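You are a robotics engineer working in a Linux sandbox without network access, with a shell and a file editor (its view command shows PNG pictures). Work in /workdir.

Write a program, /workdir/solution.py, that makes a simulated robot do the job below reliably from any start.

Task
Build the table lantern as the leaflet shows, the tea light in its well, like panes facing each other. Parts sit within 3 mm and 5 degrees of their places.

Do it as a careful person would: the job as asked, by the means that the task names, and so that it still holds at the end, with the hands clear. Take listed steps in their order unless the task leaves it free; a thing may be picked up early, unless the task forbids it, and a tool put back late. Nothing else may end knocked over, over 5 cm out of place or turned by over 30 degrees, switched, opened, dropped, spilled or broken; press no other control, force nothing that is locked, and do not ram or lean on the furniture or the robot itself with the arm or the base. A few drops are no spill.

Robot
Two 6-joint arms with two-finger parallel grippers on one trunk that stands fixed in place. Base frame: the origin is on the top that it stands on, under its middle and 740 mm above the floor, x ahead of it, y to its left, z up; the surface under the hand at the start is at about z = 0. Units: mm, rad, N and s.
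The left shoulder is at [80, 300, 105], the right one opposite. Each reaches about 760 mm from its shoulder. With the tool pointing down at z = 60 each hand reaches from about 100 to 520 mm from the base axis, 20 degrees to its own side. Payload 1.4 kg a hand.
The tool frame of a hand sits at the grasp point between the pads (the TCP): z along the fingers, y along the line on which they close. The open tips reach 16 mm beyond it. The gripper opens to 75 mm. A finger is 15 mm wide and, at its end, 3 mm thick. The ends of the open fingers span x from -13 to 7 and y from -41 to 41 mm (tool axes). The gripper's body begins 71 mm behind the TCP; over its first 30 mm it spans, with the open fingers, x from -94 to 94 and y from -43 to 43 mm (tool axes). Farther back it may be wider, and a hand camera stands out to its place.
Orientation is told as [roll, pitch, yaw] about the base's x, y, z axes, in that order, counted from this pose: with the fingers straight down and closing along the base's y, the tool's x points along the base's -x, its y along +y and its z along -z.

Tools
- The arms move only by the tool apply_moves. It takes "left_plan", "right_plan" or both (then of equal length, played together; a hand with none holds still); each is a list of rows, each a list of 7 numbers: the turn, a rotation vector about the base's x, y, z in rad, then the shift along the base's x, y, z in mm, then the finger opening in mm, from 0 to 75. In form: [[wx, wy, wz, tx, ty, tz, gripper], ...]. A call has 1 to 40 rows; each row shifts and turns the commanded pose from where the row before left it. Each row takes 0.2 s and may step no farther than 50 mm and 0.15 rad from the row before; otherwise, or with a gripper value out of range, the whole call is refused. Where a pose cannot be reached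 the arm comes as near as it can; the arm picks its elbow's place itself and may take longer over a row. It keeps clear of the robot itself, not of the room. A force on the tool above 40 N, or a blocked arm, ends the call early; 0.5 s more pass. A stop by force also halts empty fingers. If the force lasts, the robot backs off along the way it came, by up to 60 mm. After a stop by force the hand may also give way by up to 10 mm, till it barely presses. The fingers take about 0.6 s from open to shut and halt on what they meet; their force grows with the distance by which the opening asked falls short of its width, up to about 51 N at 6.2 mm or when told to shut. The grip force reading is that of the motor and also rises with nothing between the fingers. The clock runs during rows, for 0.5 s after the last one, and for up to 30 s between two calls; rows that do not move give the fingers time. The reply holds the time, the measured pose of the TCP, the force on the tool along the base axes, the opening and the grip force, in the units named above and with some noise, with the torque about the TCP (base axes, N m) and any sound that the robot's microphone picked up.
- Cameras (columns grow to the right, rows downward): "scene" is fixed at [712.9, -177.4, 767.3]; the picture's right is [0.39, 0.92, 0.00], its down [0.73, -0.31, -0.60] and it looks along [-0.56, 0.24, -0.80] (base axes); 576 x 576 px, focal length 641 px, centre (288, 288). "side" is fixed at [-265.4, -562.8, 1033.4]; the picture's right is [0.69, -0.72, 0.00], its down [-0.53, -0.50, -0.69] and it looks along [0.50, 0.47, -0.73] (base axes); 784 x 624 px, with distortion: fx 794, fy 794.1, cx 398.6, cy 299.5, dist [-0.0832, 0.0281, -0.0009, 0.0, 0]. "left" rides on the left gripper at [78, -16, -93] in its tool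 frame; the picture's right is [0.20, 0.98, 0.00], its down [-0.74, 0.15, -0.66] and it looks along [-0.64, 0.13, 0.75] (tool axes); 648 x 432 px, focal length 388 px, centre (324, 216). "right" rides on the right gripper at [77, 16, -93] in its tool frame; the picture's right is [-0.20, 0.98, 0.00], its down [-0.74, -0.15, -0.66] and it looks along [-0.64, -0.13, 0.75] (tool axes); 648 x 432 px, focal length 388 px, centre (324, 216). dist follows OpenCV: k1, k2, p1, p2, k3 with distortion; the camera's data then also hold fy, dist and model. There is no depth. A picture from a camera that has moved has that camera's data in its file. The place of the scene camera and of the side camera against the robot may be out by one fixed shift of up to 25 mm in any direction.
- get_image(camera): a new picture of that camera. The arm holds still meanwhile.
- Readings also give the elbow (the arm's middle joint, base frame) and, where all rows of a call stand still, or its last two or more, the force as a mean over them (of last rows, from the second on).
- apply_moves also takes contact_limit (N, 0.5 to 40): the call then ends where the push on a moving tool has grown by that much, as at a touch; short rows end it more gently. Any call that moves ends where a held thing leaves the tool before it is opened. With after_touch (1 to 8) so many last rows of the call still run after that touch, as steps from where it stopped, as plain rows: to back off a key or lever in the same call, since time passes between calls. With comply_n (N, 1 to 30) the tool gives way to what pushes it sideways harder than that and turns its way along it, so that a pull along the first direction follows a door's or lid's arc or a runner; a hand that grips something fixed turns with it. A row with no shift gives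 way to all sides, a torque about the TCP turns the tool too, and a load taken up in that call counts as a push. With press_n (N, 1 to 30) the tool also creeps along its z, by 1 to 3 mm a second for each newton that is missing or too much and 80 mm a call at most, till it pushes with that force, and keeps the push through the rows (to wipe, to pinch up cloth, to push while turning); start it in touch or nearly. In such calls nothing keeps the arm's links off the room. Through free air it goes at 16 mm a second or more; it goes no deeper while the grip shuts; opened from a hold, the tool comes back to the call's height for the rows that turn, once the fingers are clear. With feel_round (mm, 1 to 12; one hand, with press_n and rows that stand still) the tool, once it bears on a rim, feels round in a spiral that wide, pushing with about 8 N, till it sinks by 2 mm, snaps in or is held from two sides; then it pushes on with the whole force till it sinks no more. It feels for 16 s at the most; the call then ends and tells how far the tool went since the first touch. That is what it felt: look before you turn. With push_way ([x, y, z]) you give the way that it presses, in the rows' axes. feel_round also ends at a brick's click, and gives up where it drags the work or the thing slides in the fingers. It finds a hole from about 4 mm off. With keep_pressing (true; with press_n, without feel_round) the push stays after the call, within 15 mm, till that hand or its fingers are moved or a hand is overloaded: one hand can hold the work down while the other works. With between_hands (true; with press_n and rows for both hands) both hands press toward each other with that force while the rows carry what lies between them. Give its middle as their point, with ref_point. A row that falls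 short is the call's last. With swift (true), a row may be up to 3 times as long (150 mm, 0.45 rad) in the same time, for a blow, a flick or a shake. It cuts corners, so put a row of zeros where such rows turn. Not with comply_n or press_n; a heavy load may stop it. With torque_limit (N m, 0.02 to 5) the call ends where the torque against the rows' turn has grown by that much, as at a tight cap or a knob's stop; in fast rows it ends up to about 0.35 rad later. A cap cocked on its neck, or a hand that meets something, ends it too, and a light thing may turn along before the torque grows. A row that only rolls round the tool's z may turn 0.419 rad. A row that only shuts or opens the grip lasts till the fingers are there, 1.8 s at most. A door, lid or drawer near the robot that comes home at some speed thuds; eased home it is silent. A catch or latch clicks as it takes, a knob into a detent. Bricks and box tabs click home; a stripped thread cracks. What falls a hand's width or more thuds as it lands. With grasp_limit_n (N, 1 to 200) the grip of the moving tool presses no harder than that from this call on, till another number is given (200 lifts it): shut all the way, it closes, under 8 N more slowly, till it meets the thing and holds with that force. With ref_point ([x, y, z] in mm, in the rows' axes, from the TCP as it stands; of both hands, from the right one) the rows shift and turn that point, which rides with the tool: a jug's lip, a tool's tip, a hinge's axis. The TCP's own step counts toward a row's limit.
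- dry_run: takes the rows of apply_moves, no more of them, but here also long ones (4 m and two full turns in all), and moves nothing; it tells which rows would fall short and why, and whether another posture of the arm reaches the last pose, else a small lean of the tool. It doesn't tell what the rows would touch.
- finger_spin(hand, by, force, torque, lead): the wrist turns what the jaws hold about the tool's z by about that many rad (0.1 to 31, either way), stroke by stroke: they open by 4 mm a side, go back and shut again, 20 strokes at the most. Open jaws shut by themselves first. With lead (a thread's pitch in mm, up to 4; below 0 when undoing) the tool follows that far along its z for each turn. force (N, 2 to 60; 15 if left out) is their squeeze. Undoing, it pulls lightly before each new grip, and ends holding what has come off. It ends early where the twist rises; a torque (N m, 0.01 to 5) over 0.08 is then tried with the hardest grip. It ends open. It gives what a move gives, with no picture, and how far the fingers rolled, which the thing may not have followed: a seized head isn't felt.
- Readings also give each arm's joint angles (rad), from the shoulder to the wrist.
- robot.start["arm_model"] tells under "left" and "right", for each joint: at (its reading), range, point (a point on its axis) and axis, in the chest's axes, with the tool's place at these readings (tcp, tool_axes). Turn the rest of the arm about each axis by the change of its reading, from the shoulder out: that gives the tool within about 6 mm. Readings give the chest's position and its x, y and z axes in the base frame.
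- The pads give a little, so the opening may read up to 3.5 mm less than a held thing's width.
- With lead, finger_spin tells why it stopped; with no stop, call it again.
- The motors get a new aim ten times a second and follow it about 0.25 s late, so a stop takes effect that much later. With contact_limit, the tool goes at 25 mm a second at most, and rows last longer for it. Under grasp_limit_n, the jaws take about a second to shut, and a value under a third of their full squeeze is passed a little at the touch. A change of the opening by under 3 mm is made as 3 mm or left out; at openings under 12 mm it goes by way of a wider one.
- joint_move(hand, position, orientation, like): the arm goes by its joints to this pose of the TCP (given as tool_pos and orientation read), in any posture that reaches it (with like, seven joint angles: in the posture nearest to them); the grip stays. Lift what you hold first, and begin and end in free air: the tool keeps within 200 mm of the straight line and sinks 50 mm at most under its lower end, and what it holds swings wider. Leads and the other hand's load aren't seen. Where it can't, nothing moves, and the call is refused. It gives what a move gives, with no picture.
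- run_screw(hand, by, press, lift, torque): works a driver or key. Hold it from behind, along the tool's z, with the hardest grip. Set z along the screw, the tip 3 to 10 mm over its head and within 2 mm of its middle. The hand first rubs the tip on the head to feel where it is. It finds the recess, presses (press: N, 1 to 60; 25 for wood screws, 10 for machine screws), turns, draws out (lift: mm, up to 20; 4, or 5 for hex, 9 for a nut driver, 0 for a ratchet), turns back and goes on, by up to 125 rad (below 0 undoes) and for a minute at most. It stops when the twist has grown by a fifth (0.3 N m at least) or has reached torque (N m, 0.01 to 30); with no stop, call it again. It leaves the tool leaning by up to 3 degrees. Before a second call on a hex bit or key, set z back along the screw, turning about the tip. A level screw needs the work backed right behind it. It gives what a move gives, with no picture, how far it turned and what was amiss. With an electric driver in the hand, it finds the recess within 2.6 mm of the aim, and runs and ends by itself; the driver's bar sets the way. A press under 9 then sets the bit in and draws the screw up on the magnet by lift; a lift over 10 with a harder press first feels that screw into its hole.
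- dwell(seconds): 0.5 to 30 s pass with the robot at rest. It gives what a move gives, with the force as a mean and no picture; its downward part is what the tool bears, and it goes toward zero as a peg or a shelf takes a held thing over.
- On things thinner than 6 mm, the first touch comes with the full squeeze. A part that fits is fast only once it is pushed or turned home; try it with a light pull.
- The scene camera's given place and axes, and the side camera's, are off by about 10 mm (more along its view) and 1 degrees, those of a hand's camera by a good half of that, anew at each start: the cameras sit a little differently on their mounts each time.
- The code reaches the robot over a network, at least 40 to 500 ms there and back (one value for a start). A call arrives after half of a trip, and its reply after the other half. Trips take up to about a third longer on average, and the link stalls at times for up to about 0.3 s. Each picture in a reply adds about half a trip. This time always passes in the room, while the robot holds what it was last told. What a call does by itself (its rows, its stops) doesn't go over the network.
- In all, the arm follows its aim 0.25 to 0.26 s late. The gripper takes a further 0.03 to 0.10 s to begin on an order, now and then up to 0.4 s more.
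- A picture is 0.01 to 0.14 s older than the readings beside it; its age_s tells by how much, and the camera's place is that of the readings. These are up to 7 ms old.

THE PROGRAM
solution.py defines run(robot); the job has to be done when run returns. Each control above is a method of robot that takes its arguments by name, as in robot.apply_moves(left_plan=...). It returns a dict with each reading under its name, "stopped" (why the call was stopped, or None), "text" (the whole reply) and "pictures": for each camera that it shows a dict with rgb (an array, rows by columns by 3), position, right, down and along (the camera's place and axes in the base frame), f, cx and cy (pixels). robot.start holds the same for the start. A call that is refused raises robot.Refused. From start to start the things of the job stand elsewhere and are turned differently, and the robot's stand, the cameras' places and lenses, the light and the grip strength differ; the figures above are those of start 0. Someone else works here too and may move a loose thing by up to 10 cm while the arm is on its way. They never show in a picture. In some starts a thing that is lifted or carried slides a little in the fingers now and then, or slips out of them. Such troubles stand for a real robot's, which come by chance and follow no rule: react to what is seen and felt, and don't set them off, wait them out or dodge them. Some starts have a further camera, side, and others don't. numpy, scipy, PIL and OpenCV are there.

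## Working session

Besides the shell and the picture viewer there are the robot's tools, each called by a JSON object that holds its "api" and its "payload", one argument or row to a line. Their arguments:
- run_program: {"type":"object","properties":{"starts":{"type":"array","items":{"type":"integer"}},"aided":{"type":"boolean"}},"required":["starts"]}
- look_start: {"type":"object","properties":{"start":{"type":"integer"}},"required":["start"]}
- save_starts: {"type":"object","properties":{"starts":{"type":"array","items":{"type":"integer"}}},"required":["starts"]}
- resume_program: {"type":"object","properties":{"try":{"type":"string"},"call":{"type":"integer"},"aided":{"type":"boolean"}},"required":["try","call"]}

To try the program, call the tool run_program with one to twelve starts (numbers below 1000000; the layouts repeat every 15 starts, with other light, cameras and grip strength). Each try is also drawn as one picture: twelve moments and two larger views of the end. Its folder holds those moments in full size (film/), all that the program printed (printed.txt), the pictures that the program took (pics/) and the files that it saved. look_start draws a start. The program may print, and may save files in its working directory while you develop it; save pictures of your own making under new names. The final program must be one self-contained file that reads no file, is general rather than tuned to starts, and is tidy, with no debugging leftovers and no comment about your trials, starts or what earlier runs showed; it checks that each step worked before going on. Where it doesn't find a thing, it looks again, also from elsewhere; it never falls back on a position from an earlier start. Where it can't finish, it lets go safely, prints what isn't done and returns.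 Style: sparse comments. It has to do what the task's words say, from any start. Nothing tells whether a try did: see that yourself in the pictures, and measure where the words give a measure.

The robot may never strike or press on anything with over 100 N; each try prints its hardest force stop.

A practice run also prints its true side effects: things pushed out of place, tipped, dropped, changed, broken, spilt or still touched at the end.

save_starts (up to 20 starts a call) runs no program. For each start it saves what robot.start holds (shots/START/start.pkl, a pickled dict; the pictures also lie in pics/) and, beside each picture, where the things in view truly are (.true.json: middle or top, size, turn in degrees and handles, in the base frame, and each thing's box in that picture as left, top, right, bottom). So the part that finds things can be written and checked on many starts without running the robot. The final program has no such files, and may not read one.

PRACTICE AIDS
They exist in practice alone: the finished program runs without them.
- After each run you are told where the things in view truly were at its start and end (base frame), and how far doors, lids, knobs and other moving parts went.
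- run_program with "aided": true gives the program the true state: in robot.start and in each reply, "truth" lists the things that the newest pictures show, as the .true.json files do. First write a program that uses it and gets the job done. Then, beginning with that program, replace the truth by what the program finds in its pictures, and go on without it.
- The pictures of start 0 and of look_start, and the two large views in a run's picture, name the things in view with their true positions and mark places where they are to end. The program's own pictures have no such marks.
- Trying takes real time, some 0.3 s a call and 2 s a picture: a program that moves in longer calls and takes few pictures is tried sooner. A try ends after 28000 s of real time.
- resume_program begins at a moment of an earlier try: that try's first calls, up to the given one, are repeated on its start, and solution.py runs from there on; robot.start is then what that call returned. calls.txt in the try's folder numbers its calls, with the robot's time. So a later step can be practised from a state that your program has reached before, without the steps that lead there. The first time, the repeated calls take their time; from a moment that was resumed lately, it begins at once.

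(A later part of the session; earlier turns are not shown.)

```bash
cd /workdir/dev && cat src/j_build.py src/k_build.py src/l_run.py
```

```text
# ---------------------------------------------------------------- planning holds

BACK = place(z=-48)
HAND_OVER = 0.8
SLIDES = (0, 5, 10, 16, 24, 34, 48)


class Planner(World):
    def merits(self, arm, part, T, grasps, height, lows=(0,)):
        """For each lowest height, turn and grasp: how well the arm holds the part from there up, above pose T."""
        tools = T @ part.kind.turns[:, None] @ grasps
        merit = np.full((len(lows), *tools.shape[:2]), -np.inf)
        space = self.space(arm, part.kind.opening, but=part, alone=True)
        space.hand = np.vstack([space.hand, arm.gripper(part.kind.width)])
        for k, low in enumerate(lows):
            stages = [place(z=z) @ tools for z in (low, (low + height) / 2, height)]
            Q = arm.solve(np.array(stages + [stages[0] @ BACK]))
            room = np.minimum(arm.chain.room(Q).min(0), 0.3)
            ease = -0.06 / np.maximum(room, 1e-3) - low / 15
            for index in zip(*np.nonzero((room > 0.01) & (merit.max(0) < ease - 0.25))):
                clear = space.clearance(Q[:, *index], fingers=9).min()
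                if clear > 4:
                    merit[k, *index] = ease[index] - 4 / (min(clear, 20) - 3)
        return merit

    def seat_merits(self, arm, part, seat, grasps):
        """Where a post is in the fingers' way, a pane may slide down the last of its grooves by itself."""
        lows = SLIDES if seat.mouth > SLIDES[-1] else (0,)
        return self.merits(arm, part, seat.pose(), grasps, seat.mouth + HOVER, lows)

    def choose(self, part, seat):
        """The arm and the grasp to take a part with."""
        kind, plans = part.kind, []
        for arm in self.arms:
            merit = self.merits(arm, part, part.pose(), kind.grasps, max(LIFT, part.seat.way_out(part)))[0] - kind.costs
            for grip in (grip for user, grip in part.tried if user is arm):
                alike = norm(((kind.turns[:, None] @ kind.grasps - grip) @ [60, 0, -60, 1]), axis=-1) < 40
                merit -= 0.05 + 0.2 * alike
            usable = np.isfinite(merit.max(0))
            if usable.any():
                holds = kind.turns[merit.argmax(0)] @ kind.grasps
                plans.append((*self.plan(arm, part, holds[usable], merit.max(0)[usable], seat)[:2], arm))
        merit, grip, arm = max(plans, key=lambda plan: plan[0], default=(-np.inf, None, None))
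        if merit == -np.inf:
            raise Failed(f"no hold takes the {kind.name} to its seat")
        part.tried.append((arm, grip))
        return arm, grip

    def plan(self, arm, part, holds, merits, seat):
        """The best way to the seat from one of the holds: its merit, the hold, and the hand-over if it takes one."""
        kind, taker = part.kind, self.other(arm)
        direct = merits + self.seat_merits(arm, part, seat, holds).max((0, 1))
        if direct.max() < merits.max() - HAND_OVER - 0.5:
            onward = self.seat_merits(taker, part, seat, kind.grasps).max((0, 1)) - kind.costs - HAND_OVER
            grips = [(onward[g], turn @ kind.grasps[g]) for g in np.argsort(-onward)[:70] for turn in kind.turns]
            giving = carry(holds, arm.gripper(kind.opening))
            pairs = []
            for merit, grip in grips:
                taking = carry(grip, taker.gripper(kind.opening))
                for h in np.flatnonzero(merits + merit > direct.max()):
                    if (gap := apart(giving[h], taking)) > 8:
                        pairs.append((merits[h] + merit - 6 / min(gap, 25), holds[h], grip))
            for merit, hold, grip in sorted(pairs, key=lambda pair: -pair[0])[:60:3]:
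                if merit > direct.max() and (q := self.meeting(arm, part, hold, grip)) is not None:
                    return merit, hold, (q, grip)
        return direct.max(), holds[direct.argmax()], None

    def meeting(self, giver, part, hold, grip):
        """Joint angles at which to offer a part to the other hand, or None."""
        kind, taker, count = part.kind, self.other(giver), 6000
        axes = tool_axes(*RNG.uniform([-2.5, 0, -1.5], [2.5, 1.5, 1.5], (count, 3)).T)
        tools = pose(axes, RNG.uniform([170, -100, 150], [400, 100, 320], (count, 3)))
        Q = [arm.solve(np.array([T, T @ BACK])) for arm, T in ((giver, tools), (taker, tools @ inv(hold) @ grip))]
        room = np.minimum(giver.chain.room(Q[0]), taker.chain.room(Q[1])).min(0)
        spaces = [self.space(arm, kind.opening, but=part, alone=True) for arm in (giver, taker)]
        spaces[0].hand = np.vstack([spaces[0].hand, carry(inv(hold), kind.shape.balls)])
        for k in np.argsort(-room)[:min(60, (room > 0.12).sum())]:
            links = [self.balls(space.arm, q[:, k], space.hand[:2]) for space, q in zip(spaces, Q)]
            read = [carry(arm.chain.tool(q[0, k]), arm.gripper(kind.opening)) for arm, q in zip((giver, taker), Q)]
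            clear = min(space.clearance(q[:, k]).min() for space, q in zip(spaces, Q))
            if apart(*links) > 5 and apart(*read) > -5 and clear > MARGIN + 5:
                return Q[0][0, k]
        return None


# ---------------------------------------------------------------- building

IN_FINGERS = spread((0.5, 6, 0.5), (4, 0.3, 5))
PADS_KNOW = np.linalg.inv(spread((0.5, 90, 0.5), (100, 0.3, 100)))
IN_SEAT = spread((2.5, 2.5, 1.5), (3, 3, 4))
IN_SOCKET = spread((0.08, 0.08, 1.2), (0.2, 0.2, 0.2))
TRIES = 10
STEPS = [(LIGHT, WELL_DEPTH, [place(z=BASE_TOP - WELL_DEPTH)]),
         (POST, TENON, [place(*corner * PITCH, BASE_TOP - TENON) for corner in CORNERS]),
         (STAR, POST_LENGTH - TENON, [place(0, y, BASE_TOP) for y in (-PITCH, PITCH)]),
         (HEART, POST_LENGTH - TENON, [place(x, 0, BASE_TOP, np.pi / 2) for x in (-PITCH, PITCH)]),
         (FRAME, TENON, [place(z=SHOULDER)]),
         (ROOF, PLUG, [place(z=SHOULDER + FRAME_HEIGHT - PLUG)])]


class Builder(Planner):
    def __init__(self, robot):
        super().__init__(robot)
        self.jobs = {}

    def due(self):
        return next((part for part in self.jobs if not part.done), None)

    def holder(self, part):
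        return next((arm for arm in self.arms if part.parent is arm.hand), None)

    def make_way(self, arm, Q):
        """Parks the other arm if it is where this one is going."""
        other = self.other(arm)
        if apart(self.balls(arm, Q, self.hand(arm)), self.balls(other, other.q, self.hand(other))) < 2 * MARGIN:
            self.park(other)

    def reach(self, arm, target, eyes, watch):
        """Takes the hand to a pose that goes with a part, with a halt on the way to see that nothing has moved."""
        for short in (130, 0):
            goal = target()
            self.space(arm).travel(arm.solve(goal), short)
            for eye in eyes:
                if eye is arm or eye.lens.shows(apply(inv(eye.camera.pose()), self.base.middle()), -60):
                    self.look(eye, watch)
            if any(part.missing() for part in watch if part) or distance(goal, target()) > 12:
                raise Failed("something isn't where it was")

    def take(self, arm, part, grip):
        """Shuts the fingers on a part."""
        kind = part.kind
        arm.fingers(kind.opening)
        self.reach(arm, lambda: part.pose() @ grip @ BACK, [arm], [part])
        goal = part.pose() @ grip
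        arm.glide(goal @ place(z=-16))
        self.look(arm, [part])
        if part.missing() or norm(between(goal, part.pose() @ grip)[3:]) > 8:
            arm.glide(arm.hand.pose() @ BACK)
            raise Failed(f"the {kind.name} isn't where it was")
        for _ in range(5):
            arm.glide(part.pose() @ grip, 4)
            if (np.abs(between(part.pose() @ grip, arm.hand.pose())[3:]) < (1.2, 0.6, 1)).all():
                break
        if distance(part.pose() @ grip, arm.hand.pose()) < 5:
            arm.relax()
            arm.fingers(0.0, grasp_limit_n=kind.force)
        if not kind.fills(arm.gap):
            arm.fingers(arm.opening or min(max(kind.opening, arm.gap + 12), OPEN))
            arm.glide(arm.hand.pose() @ BACK)
            self.look(arm, [part])
            raise Failed(f"the fingers missed the {kind.name}")
        part.root().offset.loosen(part.root().unrest * 0.1 ** 2)
        part.move_to(arm.hand)
        part.unrest = in_axes(IN_FINGERS, part.offset.value)
        part.offset.loosen(in_axes(spread((3, 1.5, 3), (1, 2, 1)), part.offset.value))
        # The pads square and centre the part between them.
        held, H = part.seen_from(arm.hand)
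        self.belief.fuse(adjoint(held) @ H, PADS_KNOW, -PADS_KNOW @ between(place(), held @ grip))

    def check_hold(self, arm, part):
        if not part.kind.fills(arm.gap):
            raise Failed(f"the {part.kind.name} has left the fingers")
        part.offset.loosen(part.unrest * 0.05 ** 2)
        self.look(arm, [part])
        if part.lost:
            raise Failed(f"the {part.kind.name} has shifted in the fingers")

    def lift(self, arm, part, seat):
        """Draws a part straight out of a seat, if it is in it."""
        for _ in range(3):
            if seat.offset_of(part)[0] < 40 and seat.way_out(part) > 8:
                arm.glide(place(z=seat.way_out(part)) @ arm.hand.pose(), 5)
                self.check_hold(arm, part)

    def hand_over(self, giver, part, q, grip):
        taker = self.other(giver)
        self.make_way(giver, q)
        self.space(giver).travel(q)
        self.check_hold(giver, part)
        self.take(taker, part, grip)
        giver.fingers(part.kind.opening)
        giver.glide(giver.hand.pose() @ BACK)
        self.check_hold(taker, part)
        return taker

    def square_posts(self, touched=False):
        """A post gives way while it is touched, and stands square on its shoulders again afterwards."""
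        for post in self.parts:
            if post.kind is POST and post.done:
                post.offset.reset(post.seat.offset, IN_SOCKET + touched * spread((0.6, 0.6, 1), 0))

    def insert(self, arm, part, seat, low):
        """Lines the part up over its seat and lowers it to a height; where it catches, lifts it and tries anew."""
        eye, mouth = self.other(arm), seat.mouth

        def steer(height, aside):
            arm.glide(place(*aside, height) @ seat.pose() @ inv(part.offset.value), 4)
            return seat.offset_of(part)

        def watch():
            self.square_posts(seat.offset_of(part)[1] < mouth and part.kind in (STAR, HEART, FRAME))
            self.look(eye, [seat.body, part])
            self.check_hold(arm, part)
            if seat.body and seat.body.lost or seat.offset_of(part)[0] > 20:
                raise Failed(f"the {part.kind.name} isn't over its seat")
            if seat.body is self.base and self.due() is not part and seat.offset_of(part)[1] > mouth:
                raise Failed(f"the {self.due().kind.name} is out of its place")
            return seat.offset_of(part)

        start = mouth + 3.5
        for attempt in range(8):
            aside = RNG.normal(0, 0.15 * attempt, 2)
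            for k in range(8):
                miss, height = steer(start, aside)
                if k in (0, 2):
                    miss, height = watch()
                if k and miss < 0.9 + norm(aside) and abs(height - start) < 2:
                    break
            stalls = 0
            while stalls < 2 and height > (low + 1.5 if low else -0.5):
                step = 5 if height > mouth - 22 else np.clip((height - low) / 2, 5, 18)
                before, height = height, steer(max(height - step, low or -2.0), aside * (height > mouth - 14))[1]
                stalls = stalls + 1 if before - height < 0.7 else 0
            seat.jolt(0.1)
            arm.unsettle(0.3)
            height = watch()[1]
            if height < low + (max(2.5, 0.3 * mouth) if attempt else 1.8):
                return
            start = min(height + 8 + 2 * attempt, mouth + 3.5)
        raise Failed(f"the {part.kind.name} doesn't go in")

    def release(self, arm, part, seat):
        arm.relax()
        arm.fingers(part.kind.opening)
        self.leave(part, seat)
        arm.glide(arm.hand.pose() @ BACK)
        self.square_posts()

    def leave(self, part, seat):
        """The part is out of the fingers, and sinks into this seat."""
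        part.move_to(seat.body)
        part.seat, part.unrest = seat, IN_SEAT
        part.offset.loosen(IN_SEAT * 0.2 ** 2 + spread(0, UP * seat.offset_of(part)[1]))
        part.offset.value[2, 3] = seat.offset[2, 3]
        seat.jolt(0.05)

    def deliver(self, arm, part, seat):
        kind = part.kind
        meeting = self.plan(arm, part, inv(part.offset.value)[None], np.zeros(1), seat)[2]
        if meeting:
            arm = self.hand_over(arm, part, *meeting)
        eye, grip = self.other(arm), inv(part.offset.value)
        merit = self.seat_merits(arm, part, seat, grip)
        if merit.max() == -np.inf:
            raise BadHold(f"the {kind.name} can't be seated as it is held")
        slide, turn, _ = np.unravel_index(merit.argmax(), merit.shape)
        seat = Seat(seat.body, seat.offset @ kind.turns[turn], seat.mouth)
        stages = [place(z=z) @ seat.pose() for z in (0, seat.mouth, seat.mouth + HOVER)]
        Q = arm.solve(stages @ grip)
        self.make_way(arm, Q)
        self.reach(arm, lambda: place(z=seat.mouth + HOVER) @ seat.pose() @ inv(part.offset.value),
                   [eye, arm], [seat.body, part])
        foot = apply(stages[1], lattice(kind.shape.points.max(0) * [1, 1, 0] + [0, 0, 6], 25) + UP * 7)
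        blockers = self.blockers(part, arm, Q[1])
        eye.fingers(OPEN)
        self.view(eye, foot, 200, 30, (stages[1] - arm.camera.pose())[:3, 3], blockers,
                  [self.balls(arm, Q, self.hand(arm)) + [0, 0, 0, 10]])
        for camera in (eye, arm):
            self.look(camera, [seat.body, part])
        self.insert(arm, part, seat, SLIDES[slide])
        self.release(arm, part, seat)
        for camera in (arm, eye):
            self.look(camera, [part])

    def put_back(self):
        for part in self.parts:
            if arm := self.holder(part):
                self.deliver(arm, part, part.seat)

    def lay_down(self, arm, part):
        """Lowers a part on to a free spot of the table, as flat as the arm can hold it, and lets go."""
        count, height = 4000, 2 * MARGIN
        axes = tool_axes(*RNG.uniform([-1.5, -0.3, -1.6], [1.5, 1.3, 1.6], (count, 3)).T)
        tools = pose(axes, RNG.uniform([100, -450, 0], [450, 450, 0], (count, 3)))
        tools[:, 2, 3] = height - (carry(tools, self.hand(arm)) @ [0, 0, 1, -1]).min(1)
        middles = tools @ np.r_[apply(part.offset.value, part.kind.shape.middle), 1]
        space, tools = self.space(arm), tools[np.argsort(middles[:, 2])]
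        for T in tools[arm.chain.room(arm.solve(place(z=-height) @ tools)) > 0.1]:
            if space.clearance(arm.solve(T[None]))[0] > MARGIN + 5:
                space.travel(arm.solve(T))
                for _ in range(2):
                    arm.glide(place(z=-height - 2) @ T, 4)
                return self.release(arm, part, Seat(None, part.pose(), 0))
        raise Failed(f"no free spot for the {part.kind.name}")

    def seated(self, part):
        """Whether the part sits in its place in the lantern; in doubt, it is looked at from elsewhere."""
        for arm in self.arms:
            if part.seat.body is not self.base or not part.missing() and part.seat.holds(part):
                break
            part.offset.loosen(IN_SEAT * 0.3 ** 2)
            self.scan(arm, part.middle(), [part])
        return part.seat.body is self.base and not part.missing() and part.seat.holds(part)

    def fill(self, part, seat):
        """Takes a part from wherever it is to its seat."""
        self.find([part, self.base])
        if not part.held():
            if self.seated(part):
                return
            self.put_back()
            arm, grip = self.choose(part, seat)
            tool = part.pose() @ grip
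            self.make_way(arm, arm.solve(np.array([tool, place(z=part.seat.way_out(part) + 60) @ tool])))
            self.take(arm, part, grip)
        for through in (part.seat, seat):
            self.lift(self.holder(part), part, through)
        self.find([part])
        try:
            if not part.kind.is_firm(inv(part.offset.value)):
                raise BadHold(f"the {part.kind.name} hangs by its edge")
            self.deliver(self.holder(part), part, seat)
        except BadHold:
            self.put_back()
            raise
        if not self.seated(part):
            raise Failed(f"the {part.kind.name} isn't seated")

    def recover(self):
        """A part that has left the fingers is looked for below where it was."""
        for (part, goal), arm in itertools.product(self.jobs.items(), self.arms):
            if part.parent is not arm.hand:
                continue
            with contextlib.suppress(Failed):
                arm.relax()
            if not part.kind.fills(arm.gap):
                below = min(part.seat, goal, key=lambda seat: norm((seat.pose() - part.pose())[:2, 3]))
                if norm((below.pose() - part.pose())[:2, 3]) > 15:
                    below = Seat(None, place(*part.middle()[:2]), 0)
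                self.leave(part, below)
                part.lost = True
                with contextlib.suppress(Failed):
                    arm.fingers(part.kind.opening)
                    arm.glide(arm.hand.pose() @ BACK)

    def pair_up(self):
        """Each part with its seat, in the leaflet's order: near parts first, into the far seats."""
        for kind, mouth, offsets in STEPS:
            parts = [part for part in self.parts if part.kind is kind]
            foot = min((arm.chain.foot for arm in self.arms), key=lambda foot: norm(foot - parts[0].middle()))
            seats = [Seat(self.base, offset, mouth) for offset in offsets]
            yield from zip(sorted(parts, key=lambda part: norm(part.middle() - foot)),
                           sorted(seats, key=lambda seat: -norm(seat.pose()[:3, 3] - foot)))

    def build(self):
        self.survey()
        self.jobs, failures = dict(self.pair_up()), []
        while part := self.due():
            try:
                self.fill(part, self.jobs[part])
                part.done = True
                self.square_posts()
            except Failed as trouble:
                print(f"Setback: {trouble}.")
                self.recover()
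                failures.append(part)
                if failures.count(part) == TRIES:
                    raise

    def finish(self):
        """Puts down what is still held, takes both hands away and tells what isn't done."""
        with contextlib.suppress(Failed):
            self.put_back()
        for part in self.parts * 3:
            if arm := self.holder(part):
                with contextlib.suppress(Failed):
                    self.lay_down(arm, part)
        for arm in self.arms * 2:
            with contextlib.suppress(Failed):
                self.park(arm)
        left = [part.kind.name for part in self.jobs if not part.done] if self.jobs else ["all parts"]
        print("Not in place: " + ", ".join(left) if left else "The lantern is built.")


def run(robot):
    builder = Builder(robot)
    try:
        builder.build()
    except Failed as trouble:
        print(f"Giving up: {trouble}.")
    builder.finish()
```

```bash
cd /workdir/dev && cat debug.py p6.py; cat lg.sh ev.sh res.sh off.py
```

```text
# ---- development only
import pickle, time, os, traceback
np.set_printoptions(precision=2, suppress=True, linewidth=220)
U6 = np.r_[[DEG] * 3, 1, 1, 1]
TN = {'lantern base': 'base', 'top frame': 'top frame', 'lantern roof': 'roof', 'post holder': 'post holder', 'pane holder': 'pane holder', 'battery tea light': 'tea light', 'grooved post': 'post', 'star pane': 'star pane', 'heart pane': 'heart pane'}
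class DBG:
    jobs = None; n = 0; calls = 0; clock = 0; truth = None; t0 = time.time(); f = None; world = None
def log(*a):
    if DBG.f is None: DBG.f = open('log.txt', 'w'); os.makedirs('ov', exist_ok=True)
    print('[%d %.0fs]' % (DBG.calls, DBG.clock), *a, file=DBG.f, flush=True)
class Tap:
    def __init__(s, robot): s.robot = robot; s.start = robot.start; s.Refused = robot.Refused
    def __getattr__(s, name):
        def f(**kw):
            r = getattr(s.robot, name)(**kw); DBG.calls += 1; DBG.clock = r.get('clock', DBG.clock); DBG.last = r
            if name == 'get_image':
                DBG.truth = r.get('truth'); os.makedirs('st', exist_ok=True)
                pickle.dump({k: dict(p, truth=DBG.truth, rgb=cv2.imencode('.png', np.asarray(p['rgb']))[1]) for k, p in r['pictures'].items()}, open('st/p%03d.pkl' % DBG.calls, 'wb'))
            else:
                odd = {k: v for k, v in r.items() if not k.startswith(('left_', 'right_', 'chest')) and 'joints allow' not in k and not k.startswith(('stops so', 'stopped in', 'head pan')) and k not in ('clock', 'text', 'pictures', 'truth') and v}
                if odd: log('REPLY', odd)
            return r
        return f
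def wrap(cls, name, after=None, before=None):
    g = getattr(cls, name)
    def f(self, *a, **k):
        c = before(self, *a, **k) if before else None
        try: r = g(self, *a, **k)
        except Failed as e:
            if not hasattr(e, 'told'): e.told = 1; log('  FAILED in', name, e)
            raise
        if after: after(self, r, c, *a, **k)
        return r
    setattr(cls, name, f)
def _vinit(v, r, c, *a): v.ms = {}; v.notes = []; DBG.view = v
wrap(View, '__init__', _vinit)
wrap(View, 'match', lambda v, r, c, part, *a: v.ms.setdefault(part, r))
def _fuse0(v, body, m):
    v.ms[body] = m; T, H = body.seen_from(v.arm.camera); d = between(T, m.T)
    S = H @ v.belief.cov @ H.T + spread(.06, .12); chi = d @ np.linalg.solve(np.eye(6) + m.info @ S, m.info @ d)
    nm = body.kind.name[:6] if hasattr(body, 'kind') else 'fingers'
    v.notes.append('%s %.2f/%d' % (nm, m.share, m.size) + (' chi%d %s' % (chi, (d / U6).round(1)) if chi > 20 else ''))
wrap(View, 'fuse', None, _fuse0)
def _look(w, r, c, arm, wary=()):
    v = DBG.view; pic = v.picture; sc = 2
    im = cv2.resize(np.clip(255 * (pic.rgb[..., ::-1] / 255) ** .8, 0, 255).astype('uint8'), None, fx=sc, fy=sc, interpolation=cv2.INTER_CUBIC)
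    for m in v.ms.values():
        if not hasattr(m, 'edges'): continue
        e = m.edges
        for u, a, l, f in zip(pic.project(apply(m.T, e.P)), e.along, e.length, m.fit):
            q = [tuple((((u + s * a * min(l, 30) * .25) + .5) * sc * 16 - 8).astype(int).tolist()) for s in (-1, 1)]
            cv2.line(im, *q, (0, 255, 0) if f > .4 else (255, 255, 0) if f > .15 else (0, 0, 255), 1, cv2.LINE_AA, 4)
    bad = ['!%s %.2f/%d' % (p.kind.name[:6], m.share, m.size) for p, m in v.ms.items() if hasattr(p, 'kind') and m.size > 6 and m.share < .55]
    log('look', arm.side, '; '.join(v.notes + bad), 'LOST:' * any(p.lost for p in w.parts), *[p.kind.name for p in w.parts if p.lost])
    cv2.imwrite('ov/%03d.jpg' % DBG.calls, im)
wrap(World, 'look', _look)
def _trav0(s, goal, *a): return time.time(), DBG.clock
wrap(Space, 'travel', lambda s, r, c, goal, *a: log('travel', s.arm.side, s.arm.hand.pose()[:3, 3].round(), 'q', goal, 'lead', (s.arm.lead() * 1000).round(), 'rt %.1f dt %.1f' % (time.time() - c[0], DBG.clock - c[1])), _trav0)
wrap(World, 'view')
def _gl(arm, r, c, goal, *a, **k):
    T = arm.hand.pose(); log('  glide', arm.side, 'z %.1f' % T[2, 3], 'err', (T - goal)[:3, 3].round(1), (rotvec(T[:3, :3] @ goal[:3, :3].T) / DEG).round(1), 'lead', (arm.lead() * 1000).round(), 'F', DBG.last.get(arm.side + '_force'), 'gap', arm.gap)
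wrap(Arm, 'glide', _gl)
wrap(Arm, 'fingers', lambda arm, r, c, o, **k: log('fingers', arm.side, o, '->', arm.gap, DBG.last.get(arm.side + '_grasp_force'), 'moved', (arm.hand.pose() - c[0])[:3, 3].round(1)) if c[1] != DBG.calls else 0, lambda arm, *a, **k: (arm.hand.pose(), DBG.calls))
def dump(w):
    for p in w.parts:
        T = p.pose(); H = p.slope(); log('   ', p.kind.name, p.middle().round(1), 'yaw %.1f tilt %.1f' % (yaw_of(T) / DEG, tilt_of(T) / DEG), 'lost' * bool(p.lost))
    for a in w.arms: log('   ', a.side, (a.joints.value.reshape(4, 6) / DEG).round(2).tolist(), between(place(*a.chain.foot), a.stand.pose()) / U6)
def state(w):
    bodies = w.parts + [a.hand for a in w.arms]
    return dict(cov=w.belief.cov.copy(), values=[u.value.copy() for u in w.belief.unknowns], far=w.far_side, jobs=DBG.jobs, floor=w.floor,
        parts=[(p.kind.name, bodies.index(p.parent) if p.parent else None, {k: v if k != 'seat' else (v.body and bodies.index(v.body), v.offset, v.mouth) for k, v in vars(p).items() if k not in ('kind', 'parent', 'belief', 'offset', 'tried', 'votes')}) for p in w.parts], tried=[[(a.side, g) for a, g in p.tried] for p in w.parts], votes=[list(p.votes.values()) for p in w.parts],
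        arms=[{k: v for k, v in vars(a).items() if isinstance(v, (np.ndarray, float, int))} for a in w.arms])
def restore(w, s):
    bodies = w.parts + [a.hand for a in w.arms]; kinds = {k.name: k for k in globals().values() if isinstance(k, Kind)}
    w.belief.cov = s['cov'].copy(); w.far_side = s['far']; DBG.jobs = s['jobs']; w.floor = s['floor']
    for u, v in zip(w.belief.unknowns, s['values']): u.value = v
    for p, (k, i, d) in zip(w.parts, s['parts']): p.kind = kinds[k]; p.parent = None if i is None else bodies[i]; vars(p).update(d); p.seat = Seat(p.seat[0] and bodies[p.seat[0]], *p.seat[1:])
    for a, d in zip(w.arms, s['arms']): vars(a).update(d)
    for k, p in enumerate(w.parts):
        p.votes = dict(zip((STAR, HEART), s['votes'][k])) if 'votes' in s else {STAR: 0., HEART: 0.} if p in w.panes and not s['jobs'] else {}
        p.tried = [(w.arms[HANDS.index(a)], g) for a, g in s['tried'][k]] if 'tried' in s else [(w.arms[0], place(z=999))] * bool(s['jobs'] and p.kind.width)
def _save(w, *a, **k):
    os.makedirs('st', exist_ok=True); pickle.dump(state(w), open('st/%03d.pkl' % (DBG.calls + 1), 'wb'))
wrap(World, 'look', None, _save)
def _ch(w, r, c, part, seat):
    arm, g = r; T = part.pose() @ g
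    log('CHOOSE', part.kind.name, arm.side, 'pad', apply(g, PAD).round(), 'lean %.0f' % (np.arccos(-T[2, 2]) / DEG), 'seat', seat.offset[:3, 3], 'rt %.1f' % (time.time() - c))
wrap(Planner, 'choose', _ch, lambda *a: time.time())
wrap(Builder, 'check_hold', lambda w, r, c, arm, part: log('  hold: pad', apply(inv(part.offset.value), PAD).round(1), 'up in tool', (np.arcsin(part.offset.value[:2, 2]) / DEG).round(1)))
wrap(Builder, 'insert', lambda w, r, c, arm, part, seat, low: log('INSERTED', np.round(seat.offset_of(part), 1), 'low', low))
def _del(w, r, c, arm, part, seat): log('DELIVERED', part.kind.name, (between(part.seat.turned_like(part), part.pose()) / U6).round(1), 'BACK' * (seat.body is not w.base))
wrap(Builder, 'deliver', _del)
wrap(Builder, 'fill')
wrap(Builder, 'hand_over', None, lambda w, a, p, q, g: log('HANDOVER', q, apply(g, PAD).round()))
wrap(Builder, 'recover', lambda w, r, c: [log('RECOVER', p.kind.name, 'held' * p.held(), 'lost' * bool(p.lost), truths(p.kind.name[-4:])) for p in [w.due()]])
def resumed(robot, run, call):
    import glob
    r, _, s = str(run).partition('.'); d = glob.glob('/workdir/runs/%03d_start%s' % (int(r), s or '*'))[0]
    tap = Tap(robot); tap.start = pickle.load(open(d + '/start.pkl', 'rb')); pickle.dump(tap.start, open('start.pkl', 'wb'))
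    w = Builder(tap); restore(w, pickle.load(open(d + '/st/%03d.pkl' % (call + 1), 'rb'))); DBG.calls = call
    return w
def truths(*names):
    return [(t['name'][:9], t['centre'], t['yaw'], t['tilt']) for t in DBG.truth or [] if any(n in t['name'] for n in names)]
_pair = Builder.pair_up
def _pair_up(w):
    DBG.jobs = DBG.jobs or [(w.parts.index(p), s.offset, s.mouth) for p, s in _pair(w)]
    return [(w.parts[i], Seat(w.base, T, m)) for i, T, m in DBG.jobs]
Builder.pair_up = _pair_up
def play(w):
    for step in (w.build, w.finish):
        try: step()
        except Exception: log(traceback.format_exc()); print(traceback.format_exc().splitlines()[-1])
    dump(w); print('rt %.0f' % (time.time() - DBG.t0))
def run(robot):
    pickle.dump(robot.start, open('start.pkl', 'wb'))
    play(Builder(Tap(robot)))
#!/bin/bash
# lg.sh run[.start] [from-call] [to-call] [grep -v pattern]
r=${1%.*}; s='*'; [[ $1 == *.* ]] && s=start${1#*.}
f=$(ls -d /workdir/runs/$(printf %03d $r)_$s | head -1)/log.txt
awk -v a=${2:-0} -v b=${3:-99999} '{ if (match($0,/^\[[0-9]+/)) c=substr($0,2,RLENGTH-1)+0; if (c>=a && c<=b) print }' $f | grep -v '^\[.*s\]     ' | grep -v '^    ' | grep -v "head pan" | grep -Ev "${4:-zzzz}" | sed 's/  */ /g; s/\[ /[/g; s/\. / /g; s/\.\]/]/g' | cut -c1-${W:-200} | head -${N:-70}
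#!/bin/bash
# ev.sh run : events of all starts
for d in /workdir/runs/$(printf %03d $1)_start*; do echo == ${d##*start}; grep -E "REPLY|FAILED|HANDOVER|BACK" $d/log.txt | grep -v 'head pan' | sed 's/  */ /g' | cut -c1-${W:-150} | head -${N:-14}; done
#!/bin/bash
# res.sh run.start call : call+1 must be a look
cd /workdir/dev; printf "def run(robot):\n    w = resumed(robot, '$1', $2); w.survey = lambda: 0; play(w)\n" > p7.py; ./build.sh debug.py p7.py
exec(open('/workdir/dev/lib.py').read())
import os,sys,json,glob
os.makedirs('/tmp/off',exist_ok=True);sys.path.insert(0,'/workdir/dev');os.chdir('/tmp/off')
exec(open('/workdir/dev/debug.py').read())
from mont import mont
from common import load
def log(*a): print(*a)
os.makedirs('ov',exist_ok=True)
def rundir(n):
    r,_,s=str(n).partition('.');return glob.glob('/workdir/runs/%03d_start%s'%(int(r),s or '*'))[0]
def picdata(run,call):
    d=rundir(run);calls=[l for l in open(d+'/calls.txt')]
    return pickle.load(open(d+'/st/p%03d.pkl'%call,'rb'))
class Fake:
    Refused=Exception
    def __init__(s,start): s.start=start
    def get_image(s,camera): return {'pictures':s.pics}
def world(run,call):
    d=rundir(run);r=Fake(pickle.load(open(d+'/start.pkl','rb')));w=Builder(r);restore(w,pickle.load(open(d+'/st/%03d.pkl'%call,'rb')))
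    f=d+'/st/p%03d.pkl'%call
    if os.path.exists(f):
        r.pics=pickle.load(open(f,'rb'))
        for k,p in r.pics.items(): p['rgb']=cv2.imdecode(p['rgb'],1); w.eye=w.arms[HANDS.index(k)]
    return w
def zoom(w,v,part,centre,half,lines=(),size=420):
    T=inv(v.arm.camera.pose())@part.pose();pic=v.picture;C=apply(T,centre);c=pic.project(C);k=size/2/(half*pic.f/C[2])
    M=np.array([[k,0,size/2-k*c[0]],[0,k,size/2-k*c[1]]])
    im=cv2.warpAffine(np.clip(255*(pic.rgb[...,::-1]/255)**.8,0,255).astype('uint8'),M,(size,size),flags=cv2.INTER_CUBIC)
    for L,col in zip(lines,[(0,255,0),(255,0,0),(0,0,255),(255,255,0),(255,0,255)]):
        for u in pic.project(apply(T,L))*k+M[:,2]: cv2.circle(im,tuple((u*16).astype(int).tolist()),14,col,-1,cv2.LINE_AA,4)
    return im
exec(open('/workdir/dev/why.py').read())
```

```bash
cd /workdir/dev && ./ev.sh 34 | head -60; ./ev.sh 33 | head -50
```

```text
== 42
== 43
== 44
[528 672s] FAILED in deliver something isn't where it was
== 45
[347 423s] HANDOVER [ 1.02 -0.22 2.01 -0.08 0.01 -1.11] [-5. 0. 95.]
[498 618s] DELIVERED top frame [-0. 0.5 0.3 -1.7 -0.2 -0.4] BACK
[498 618s] FAILED in fill the top frame hangs by its edge
== 46
[254 352s] HANDOVER [ 0.89 -0.21 2.02 -0.11 -0.23 -1.41] [-5. 0. 89.]
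[325 462s] HANDOVER [ 0.86 -0.37 1.83 0.43 0.04 -1.22] [-5. 0. 89.]
[506 713s] FAILED in deliver something isn't where it was
[509 720s] FAILED in deliver the top frame can't be seated as it is held
[531 748s] DELIVERED top frame [-0.2 -0.1 -0. -0.3 -0.4 -0.7] BACK
[537 764s] FAILED in fill something isn't where it was
[600 850s] REPLY {'stopped': 'stopped in row 8 (left hand): the held thing left the tool; the commanded pose is now the measured one'}
[600 850s] FAILED in travel the left arm stopped: stopped in row 8 (left hand): the held thing left the tool; the commanded pose is now the measured o
[605 863s] FAILED in view the right camera can't get a view
[651 931s] DELIVERED roof [-0. -0.4 0.5 1.2 -0.1 -0.6] BACK
[651 931s] FAILED in fill the roof hangs by its edge
== 47
[257 355s] HANDOVER [ 0.89 -0.59 1.97 0.52 -0.1 -1.25] [-5. 0. 89.]
== 48
== 49
[61 169s] FAILED in fill something isn't where it was
[94 252s] FAILED in fill something isn't where it was
[150 409s] FAILED in fill something isn't where it was
[231 627s] FAILED in fill something isn't where it was
[237 642s] FAILED in fill something isn't where it was
[324 907s] FAILED in choose no hold takes the tea light to its seat
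[434 1219s] FAILED in deliver something isn't where it was
[471 1325s] FAILED in fill can't find the tea light
[514 1447s] FAILED in fill can't find the tea light
[556 1565s] FAILED in fill can't find the tea light
[580 1607s] DELIVERED tea light [-0.6 -0.3 0.6 2.8 24.5 2.6] BACK
== 50
[503 704s] FAILED in deliver something isn't where it was
[506 709s] FAILED in deliver the roof can't be seated as it is held
[530 739s] DELIVERED roof [ 0.2 0. 0. 0.2 -1.1 -0.9] BACK
[567 792s] FAILED in glide the right arm can't reach that far
== 51
== 52
[361 454s] HANDOVER [ 0.94 -0.31 2.06 0.06 -0.1 -1.13] [-5. 0. 95.]
== 53
[32 59s] FAILED in fill something isn't where it was
== 31
[231 300s] HANDOVER [ 0.84 -0.47 1.98 0.54 -0.12 -1.18] [-5. 0. 95.]
[306 399s] HANDOVER [ 0.82 -0.26 2.08 -0.06 -0.29 -1.23] [-5. 0. 89.]
[480 633s] FAILED in deliver something isn't where it was
[483 640s] FAILED in deliver the top frame can't be seated as it is held
[508 671s] DELIVERED top frame [ 0.3 0.2 0. -0.9 -0.3 -0.6] BACK
== 32
[96 152s] FAILED in deliver something isn't where it was
[104 167s] FAILED in deliver something isn't where it was
[403 564s] HANDOVER [ 0.91 -0.3 2.1 0.02 -0.19 -1.27] [-5. 0. 89.]
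== 33
[307 496s] HANDOVER [-0.55 -0.43 1.85 0.35 -0.08 -1.47] [ 0. 0. 104.]
[458 672s] FAILED in insert the post doesn't go in
[503 724s] FAILED in insert the post isn't over its seat
[624 852s] FAILED in insert the post doesn't go in
[761 1002s] FAILED in insert the post doesn't go in
== 34
== 35
== 36
== 37
[255 396s] HANDOVER [ 0.85 -0.53 1.96 0.73 -0.04 -1.06] [-5. 0. 95.]
== 38
[427 588s] FAILED in fill the heart pane isn't seated
== 39
== 40
== 41
[292 509s] FAILED in fill the star pane isn't seated
== 42
[754 1633s] FAILED in check_hold the star pane has shifted in the fingers
[799 1750s] FAILED in fill can't find the star pane
[1049 2354s] HANDOVER [-0.97 -0.65 2.06 0.24 -0.34 -1.47] [ 0. 0. 104.]
[1200 2496s] FAILED in insert the post doesn't go in
[1380 2958s] FAILED in fill can't find the star pane
[1461 3195s] FAILED in choose no hold takes the star pane to its seat
[1536 3392s] FAILED in choose no hold takes the star pane to its seat
[1612 3605s] FAILED in choose no hold takes the star pane to its seat
[1685 3810s] FAILED in choose no hold takes the star pane to its seat
```

```bash
cd /workdir/dev && N=50 W=190 ./lg.sh 34.46 490 512; echo; N=60 W=190 ./lg.sh 34.46 585 652 'glide'
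```

```text
[490 689s] fingers left 50 -> 51.0 0.2 moved [-0.6 -0.5 -0.5]
[491 693s] travel left [161 114 118] q [-0.98 -0.41 2.13 1.16 0.21 0.73] lead [-3 0 7 -2 -5 10] rt 2.6 dt 3.7
[492 693s] look left roof 0.89/41; base 0.89/23; pane h 0.89/8; top fr 0.99/28; post 0.81/44; post 0.92/24; heart 0.72/9 
[493 696s] travel left [158 130 63] q [-0.99 -0.41 2.13 1.16 0.21 0.73] lead [-9 4 4 -2 -7 -0] rt 1.7 dt 2.7
[494 696s] look left roof 0.86/27; base 0.89/22; top fr 0.94/110; post 0.82/53; heart 0.76/12 
[495 698s] glide left z 34.1 err [-1.7 -0.6 0.5] [0 -0 -0.5] lead [2 8 6 -6 -5 -3] F [1.4, 1.0, 1.2] gap 51.0
[496 698s] look left roof 0.84/28; base 0.94/16; top fr 0.94/114; post 0.90/22; heart 0.90/8 
[497 700s] glide left z 18.8 err [-0.6 0.6 0.3] [-0.2 -0 -0.4] lead [-4 13 3 -7 -7 -10] F [0.2, 0.4, 0.9] gap 51.0
[498 701s] glide left z 17.3 err [-0.2 0.7 -1.2] [0.2 0.1 0.3] lead [-4 10 -6 -4 -6 -5] F [-1.7, 1.8, 0.5] gap 51.0
[500 703s] fingers left 0.0 -> 25.4 45.5 moved [-0.1 -0.2 -0 ]
[501 705s] glide left z 41.5 err [-1 2.8 -8 ] [0.8 0.1 -0.2] lead [3 -16 -27 23 4 -1] F [-0.4, 1.5, -7.7] gap 25.6
[502 705s] look left roof 0.82/18; base 0.93/21; top fr 0.90/114; post 0.91/27; heart 0.77/21 
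[502 705s] hold: pad [-0.7 52.9 8.9] up in tool [-14.9 -1.2]
[503 707s] glide left z 47.1 err [0.3 0.9 -3.3] [-0.4 -0.5 -0 ] lead [-1 -8 -31 31 6 -1] F [-0.2, 0.6, -7.7] gap 25.4
[504 707s] look left roof 0.64/12; base 0.90/22; top fr 0.90/111 chi189 [0.4 -3.9 0.4 1.2 0 -0.4]; post 0.90/34; heart 0.83/15 
[504 707s] hold: pad [-1 52.9 9.1] up in tool [-11.2 -1.5]
[505 713s] travel left [277 52 195] q [-0.69 0.42 0.83 1.69 -0.01 -0.09] lead [6 5 -9 3 3 -7] rt 7.2 dt 6.5
[506 713s] look left post h 0.94/9; pane h 0.97/8; top fr 0.77/111; post 0.68/16; post 0.66/14; post 0.70/11; star p 0.72/10; heart 0.79/11; star p 0.85/23 
[506 713s] FAILED in deliver something isn't where it was
[507 715s] RECOVER top frame held []
[508 720s] travel right [133 -75 312] q [0.9 -0.39 1.3 1.62 -0.24 1.01] lead [-8 -4 9 -7 -12 -8] rt 5.6 dt 4.8
[509 720s] look right roof 0.94/23; base 0.88/20; post h 0.83/9; pane h 0.91/28; top fr 0.78/77; post 0.87/32; post 0.94/21; post 0.63/8; star p 0.66/13; heart 0.85/7; star p 0.97/15 
[509 720s] FAILED in deliver the top frame can't be seated as it is held
[510 724s] travel left [144 127 124] q [-1.17 -0.04 1.96 1.23 0.04 0.59] lead [-6 3 6 4 1 4] rt 4.3 dt 3.9
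[511 724s] look right roof 0.92/23; base 0.87/22; pane h 0.91/28; post 0.84/39; post 0.94/23; post 0.70/12; star p 0.67/17; heart 0.89/19; star p 0.93/21 
[512 724s] look left roof 0.91/14; base 0.92/21; top fr 0.87/111; post 0.84/43; heart 0.79/25 

[585 832s] look left pane h 0.96/27; roof 0.93/12; top fr 0.87/54; heart 0.82/11 
[586 834s] travel left [128 -102 98] q [-1.37 0.26 1.4 1.03 0.15 0.38] lead [-3 10 4 1 4 7] rt 2.1 dt 2.5
[587 834s] look left pane h 0.93/19; roof 0.87/56 
[589 836s] look left pane h 0.92/16; roof 0.82/53 
[595 844s] fingers left 0.0 -> 24.6 45.6 moved [0.1 0.1 -0 ]
[597 846s] look left pane h 0.93/17; roof 0.78/47 
[597 846s] hold: pad [0.3 0.5 45.2] up in tool [-26 0]
[599 847s] look left pane h 0.92/16; roof 0.77/47 
[599 847s] hold: pad [0.3 0.5 45.2] up in tool [-26 0]
[600 850s] REPLY {'stopped': 'stopped in row 8 (left hand): the held thing left the tool; the commanded pose is now the measured one'}
[600 850s] FAILED in travel the left arm stopped: stopped in row 8 (left hand): the held thing left the tool; the commanded pose is now the measured one
[602 853s] fingers left 54 -> 54.6 0.0 moved [0.1 0.1 -0 ]
[603 855s] RECOVER roof lost []
[604 857s] travel left [138 -102 194] q [-1.34 0.08 1.31 1.07 0.15 0.37] lead [2 -12 6 -6 3 0] rt 1.6 dt 2.2
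[605 863s] travel left [350 419 239] q [0.4 0.06 1.05 1.62 -0.02 0.08] lead [8 -0 -8 5 1 -4] rt 4.1 dt 5.7
[605 863s] FAILED in view the right camera can't get a view
[605 863s] travel right [351 -419 239] q [-0.35 0.09 1.03 1.66 0.01 0.02] lead [-3 4 -3 4 6 -0] rt 0.0 dt 0.0
[606 869s] travel left [178 26 212] q [-1.31 -0.13 1.37 1.54 -0.03 1.32] lead [-5 -0 -5 3 -4 5] rt 4.2 dt 5.8
[607 870s] fingers left 75.0 -> 75.0 0.0 moved [-0 -0.1 0 ]
[608 870s] look left roof 0.71/45; pane h 0.94/12; top fr 0.85/27 
[608 870s] CHOOSE roof right pad [0 0 46] lean 33 seat [0 0 138] rt 0.2
[609 876s] travel left [351 419 238] q [0.4 0.06 1.05 1.62 -0.02 0.08] lead [4 2 -5 3 1 -3] rt 4.2 dt 6.1
[610 878s] fingers right 54 -> 53.9 0.1 moved [-0.1 0 -0 ]
[611 882s] travel right [197 -177 129] q [0.75 -0.6 2.16 1.35 -0.54 -1.05] lead [7 -12 9 -4 4 2] rt 3.3 dt 4.7
[612 882s] look right base 0.87/23; pane h 0.98/8; roof 0.81/43 chi28 [-0.3 0.3 -0.2 -0.6 -4.1 3.4]; top fr 0.63/15; post 0.84/36; post 0.91/32; star p 0.97/12 
[613 885s] travel right [131 -157 95] q [0.77 -0.6 2.16 1.34 -0.53 -1.03] lead [8 -17 11 -7 3 2] rt 1.8 dt 2.6
[614 885s] look right base 0.84/15; roof 0.81/47; top fr 0.72/9; post 0.85/41; star p 0.89/25 
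[616 887s] look right base 0.87/12; roof 0.77/59; post 0.80/39; star p 0.93/11 
[621 893s] fingers right 0.0 -> 24.6 45.2 moved [0.2 -0.1 -0.8]
[623 895s] look right base 0.87/11; roof 0.76/49; post 0.84/45; star p 0.91/12 
[623 895s] hold: pad [0.6 -2.2 57.4] up in tool [-33.6 0.2]
[625 897s] look right base 0.87/12; roof 0.74/49; top fr 0.85/11; post 0.83/44; star p 0.93/10 
[625 897s] hold: pad [0.6 -2.3 57.3] up in tool [-33.6 0.2]
[626 904s] travel left [113 -11 156] q [-0.89 -0.28 2.1 0.6 0.88 -0.83] lead [-4 -2 -7 3 7 8] rt 7.3 dt 6.9
[627 904s] look left pane h 0.94/28; roof 0.77/48 
[627 904s] travel right [121 -134 97] q [0.89 -0.51 2.15 1.24 -0.53 -1.01] lead [-0 -19 -11 2 2 6] rt 0.0 dt 0.0
[628 904s] look left pane h 0.94/28; roof 0.76/48 
[629 904s] look right base 0.88/12; roof 0.74/49; top fr 0.85/11; post 0.83/44; star p 0.93/10 
[630 907s] travel right [125 -133 81] q [0.89 -0.51 2.15 1.24 -0.53 -1.01] lead [-3 -11 8 -12 -6 1] rt 1.8 dt 2.6
[631 907s] look left pane h 0.94/28; roof 0.83/51 
[632 907s] look right base 0.90/10; roof 0.75/49; post 0.81/47 
[634 919s] travel left [160 7 109] q [-1.34 -0.39 2.11 0.78 0.04 1.4 ] lead [1 -4 6 -8 -7 4] rt 13.8 dt 12.7
[635 919s] look left roof 0.85/49; top fr 0.75/14; post 0.77/19 
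[636 919s] look right base 0.89/11; roof 0.75/49; post 0.80/47 
[638 922s] look left roof 0.85/49; top fr 0.76/14; post 0.78/19 
[639 922s] look right base 0.87/11; roof 0.78/49; post 0.82/49 
[639 922s] hold: pad [0.6 -2.4 57.3] up in tool [-33.5 0.1]
[642 924s] look left roof 0.86/48; top fr 0.76/14; post 0.79/19 
[643 924s] look right base 0.89/11; roof 0.78/49; post 0.81/49 
[643 924s] hold: pad [0.6 -2.4 57.3] up in tool [-33.5 0.1]
[645 926s] look left roof 0.83/48; top fr 0.77/14; post 0.78/19 
[646 926s] look right base 0.87/10; roof 0.78/49; post 0.81/48 
[646 926s] hold: pad [0.6 -2.4 57.3] up in tool [-33.1 0.1]
[646 926s] INSERTED [1.6 -0.5] low 0
[648 929s] fingers right 54 -> 53.8 0.0 moved [0.1 0.2 -0 ]
[650 931s] look right base 0.88/11; roof 0.84/44; top fr 0.83/15; post 0.82/42; star p 0.88/13 
[651 931s] look left roof 0.85/56; top fr 0.76/14; post 0.77/19 
[651 931s] DELIVERED roof [-0 -0.4 0.5 1.2 -0.1 -0.6] BACK
[651 931s] FAILED in fill the roof hangs by its edge
[651 931s] RECOVER roof []
```

```bash
cd /workdir/dev && N=40 W=190 ./lg.sh 34.50 488 508; echo; N=40 W=190 ./lg.sh 34.45 462 480
```

```text
[488 679s] travel right [123 -94 133] q [1.63 -0.6 2.08 1.41 0.41 1.23] lead [-5 2 2 7 -2 -10] rt 2.2 dt 3.2
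[489 679s] look right base 0.88/24; post h 0.93/21; pane h 0.93/25; roof 0.87/52; top fr 0.66/21; post 0.89/38; post 0.82/38; star p 0.95/14 
[490 682s] travel right [90 -148 99] q [1.63 -0.6 2.08 1.41 0.41 1.23] lead [2 1 8 -1 7 -6] rt 1.5 dt 2.5
[491 682s] look right base 0.86/16; post h 0.86/14; pane h 0.96/32; roof 0.84/55; post 0.88/36; post 0.85/10; star p 0.95/6; !top fr 0.54/10 
[492 684s] glide right z 68.7 err [0.3 -0.7 0.6] [-0.4 -0.3 0.1] lead [-5 -1 15 -13 -8 -9] F [-1.1, 0.2, 1.5] gap 53.6
[493 684s] look right base 0.89/15; post h 0.87/9; pane h 0.94/30; roof 0.79/55; post 0.89/40; post 0.87/6; star p 0.96/6 
[494 686s] glide right z 52.4 err [0.3 -1.1 -1.3] [-0.2 -0.1 0.2] lead [-4 7 5 -9 -9 -5] F [-2.6, 2.6, 1.8] gap 53.6
[495 687s] glide right z 52.4 err [-0 -2 -1.3] [-0.4 0 -0.1] lead [-3 6 -7 -2 -10 0] F [0.6, 0.3, -2.6] gap 53.6
[496 688s] glide right z 53.5 err [-0.3 -0.7 -0.2] [-0.1 0.1 0.1] lead [-2 8 -8 -4 -8 -0] F [-1.4, -0.3, -1.0] gap 53.6
[498 690s] fingers right 0.0 -> 24.5 53.4 moved [-0.3 -0.2 0.1]
[499 692s] glide right z 80.1 err [-0.4 -3.1 -5.6] [-0.9 0.2 -0.2] lead [-1 -4 -21 7 2 -8] F [-0.1, -2.6, -7.7] gap 24.5
[500 692s] look right base 0.82/17; post h 0.91/13; pane h 0.96/34; roof 0.75/53; top fr 0.66/7; post 0.91/13; post 0.81/37 
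[500 692s] hold: pad [-0.2 0.3 45.9] up in tool [-19.9 -0.4]
[501 697s] travel left [350 420 241] q [0.37 0.12 1 1.68 -0.02 -0.06] lead [5 -6 1 6 -3 -3] rt 5.1 dt 4.7
[502 704s] travel right [240 -15 247] q [0.91 0.3 0.83 1.59 0.02 0.13] lead [-4 12 -21 2 -8 -6] rt 7.8 dt 6.5
[503 704s] look right roof 0.75/63; top fr 0.76/8 
[503 704s] FAILED in deliver something isn't where it was
[504 705s] RECOVER roof held []
[505 709s] travel left [187 135 285] q [-0.54 -0.46 1.4 1.62 0.55 0.57] lead [-5 -2 6 -5 1 7] rt 4.8 dt 4.4
[506 709s] look left roof 0.68/43; top fr 0.79/56 chi44 [0.4 -0.1 -0.1 -0.3 0.9 -2.4]; heart 0.93/8 
[506 709s] FAILED in deliver the roof can't be seated as it is held
[507 715s] travel right [122 -68 138] q [1.07 -0.29 1.99 1.33 0.03 0.73] lead [-5 -3 1 -5 -5 4] rt 5.9 dt 5.3
[508 715s] look right pane h 0.87/17; roof 0.68/62; top fr 0.65/23; post 0.93/14; star p 0.94/6 

[462 583s] glide right z 26.8 err [-0.2 -3 -4.4] [-0.8 0.1 -0.2] lead [4 14 -9 -6 2 6] F [-2.3, -5.8, -0.1] gap 49.8
[463 583s] look right post h 0.94/26; top fr 0.85/99 
[464 584s] glide right z 18.9 err [-0 0.7 1.2] [-0 -0 -0.2] lead [3 13 -2 -10 -6 2] F [-2.9, -8.7, 0.7] gap 49.8
[466 586s] fingers right 0.0 -> 25.2 50.6 moved [-0 -0 -0.2]
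[467 588s] glide right z 40.4 err [-1.7 -3.3 -12.2] [-1.6 0.8 0 ] lead [2 -27 -5 -5 -0 1] F [-0.9, -0.7, -3.6] gap 25.2
[468 588s] look right post h 0.96/40; top fr 0.89/96 
[468 588s] hold: pad [53 1.6 13.3] up in tool [-33.2 0.1]
[469 590s] glide right z 50.8 err [0.1 -1.4 -1.2] [-0.7 0.1 -0.1] lead [1 -30 4 -14 -5 1] F [-0.3, 0.0, -4.6] gap 25.2
[470 590s] look right post h 0.95/41; top fr 0.91/95 
[470 590s] hold: pad [53 1.6 13.3] up in tool [-33.1 0.1]
[470 590s] travel right [285 177 51] q [1.13 0.73 0.97 0.85 -0.1 -0.1 ] lead [2 -28 -1 -9 -2 1] rt 0.1 dt 0.0
[471 590s] look right post h 0.95/41; top fr 0.90/96 
[472 592s] travel right [287 186 41] q [1.13 0.73 0.97 0.85 -0.1 -0.1 ] lead [3 1 14 -22 -0 9] rt 2.7 dt 2.0
[473 592s] look right post h 0.96/41; top fr 0.91/96 
[474 594s] fingers left 75.0 -> 75.0 0.1 moved [-0.1 0.2 0.1]
[475 602s] travel left [124 185 165] q [-0.87 -1.07 2.05 1.66 -0.16 -1.61] lead [-4 -9 -4 -4 -5 -5] rt 11.2 dt 8.1
[476 602s] look left post h 0.94/8; top fr 0.92/95; post 0.73/25 
[477 602s] look right post h 0.96/41; top fr 0.91/96 
[478 604s] glide right z 21.9 err [-1.2 -3.3 -2.2] [-0.9 0.1 0.1] lead [2 5 9 -24 -8 13] F [-1.4, -4.8, 0.3] gap 25.2
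[479 604s] look left top fr 0.93/84; post 0.77/32 
[480 604s] look right post h 0.97/28; top fr 0.91/95 
[480 604s] hold: pad [53 1.6 13.3] up in tool [-33.1 0.1]
```

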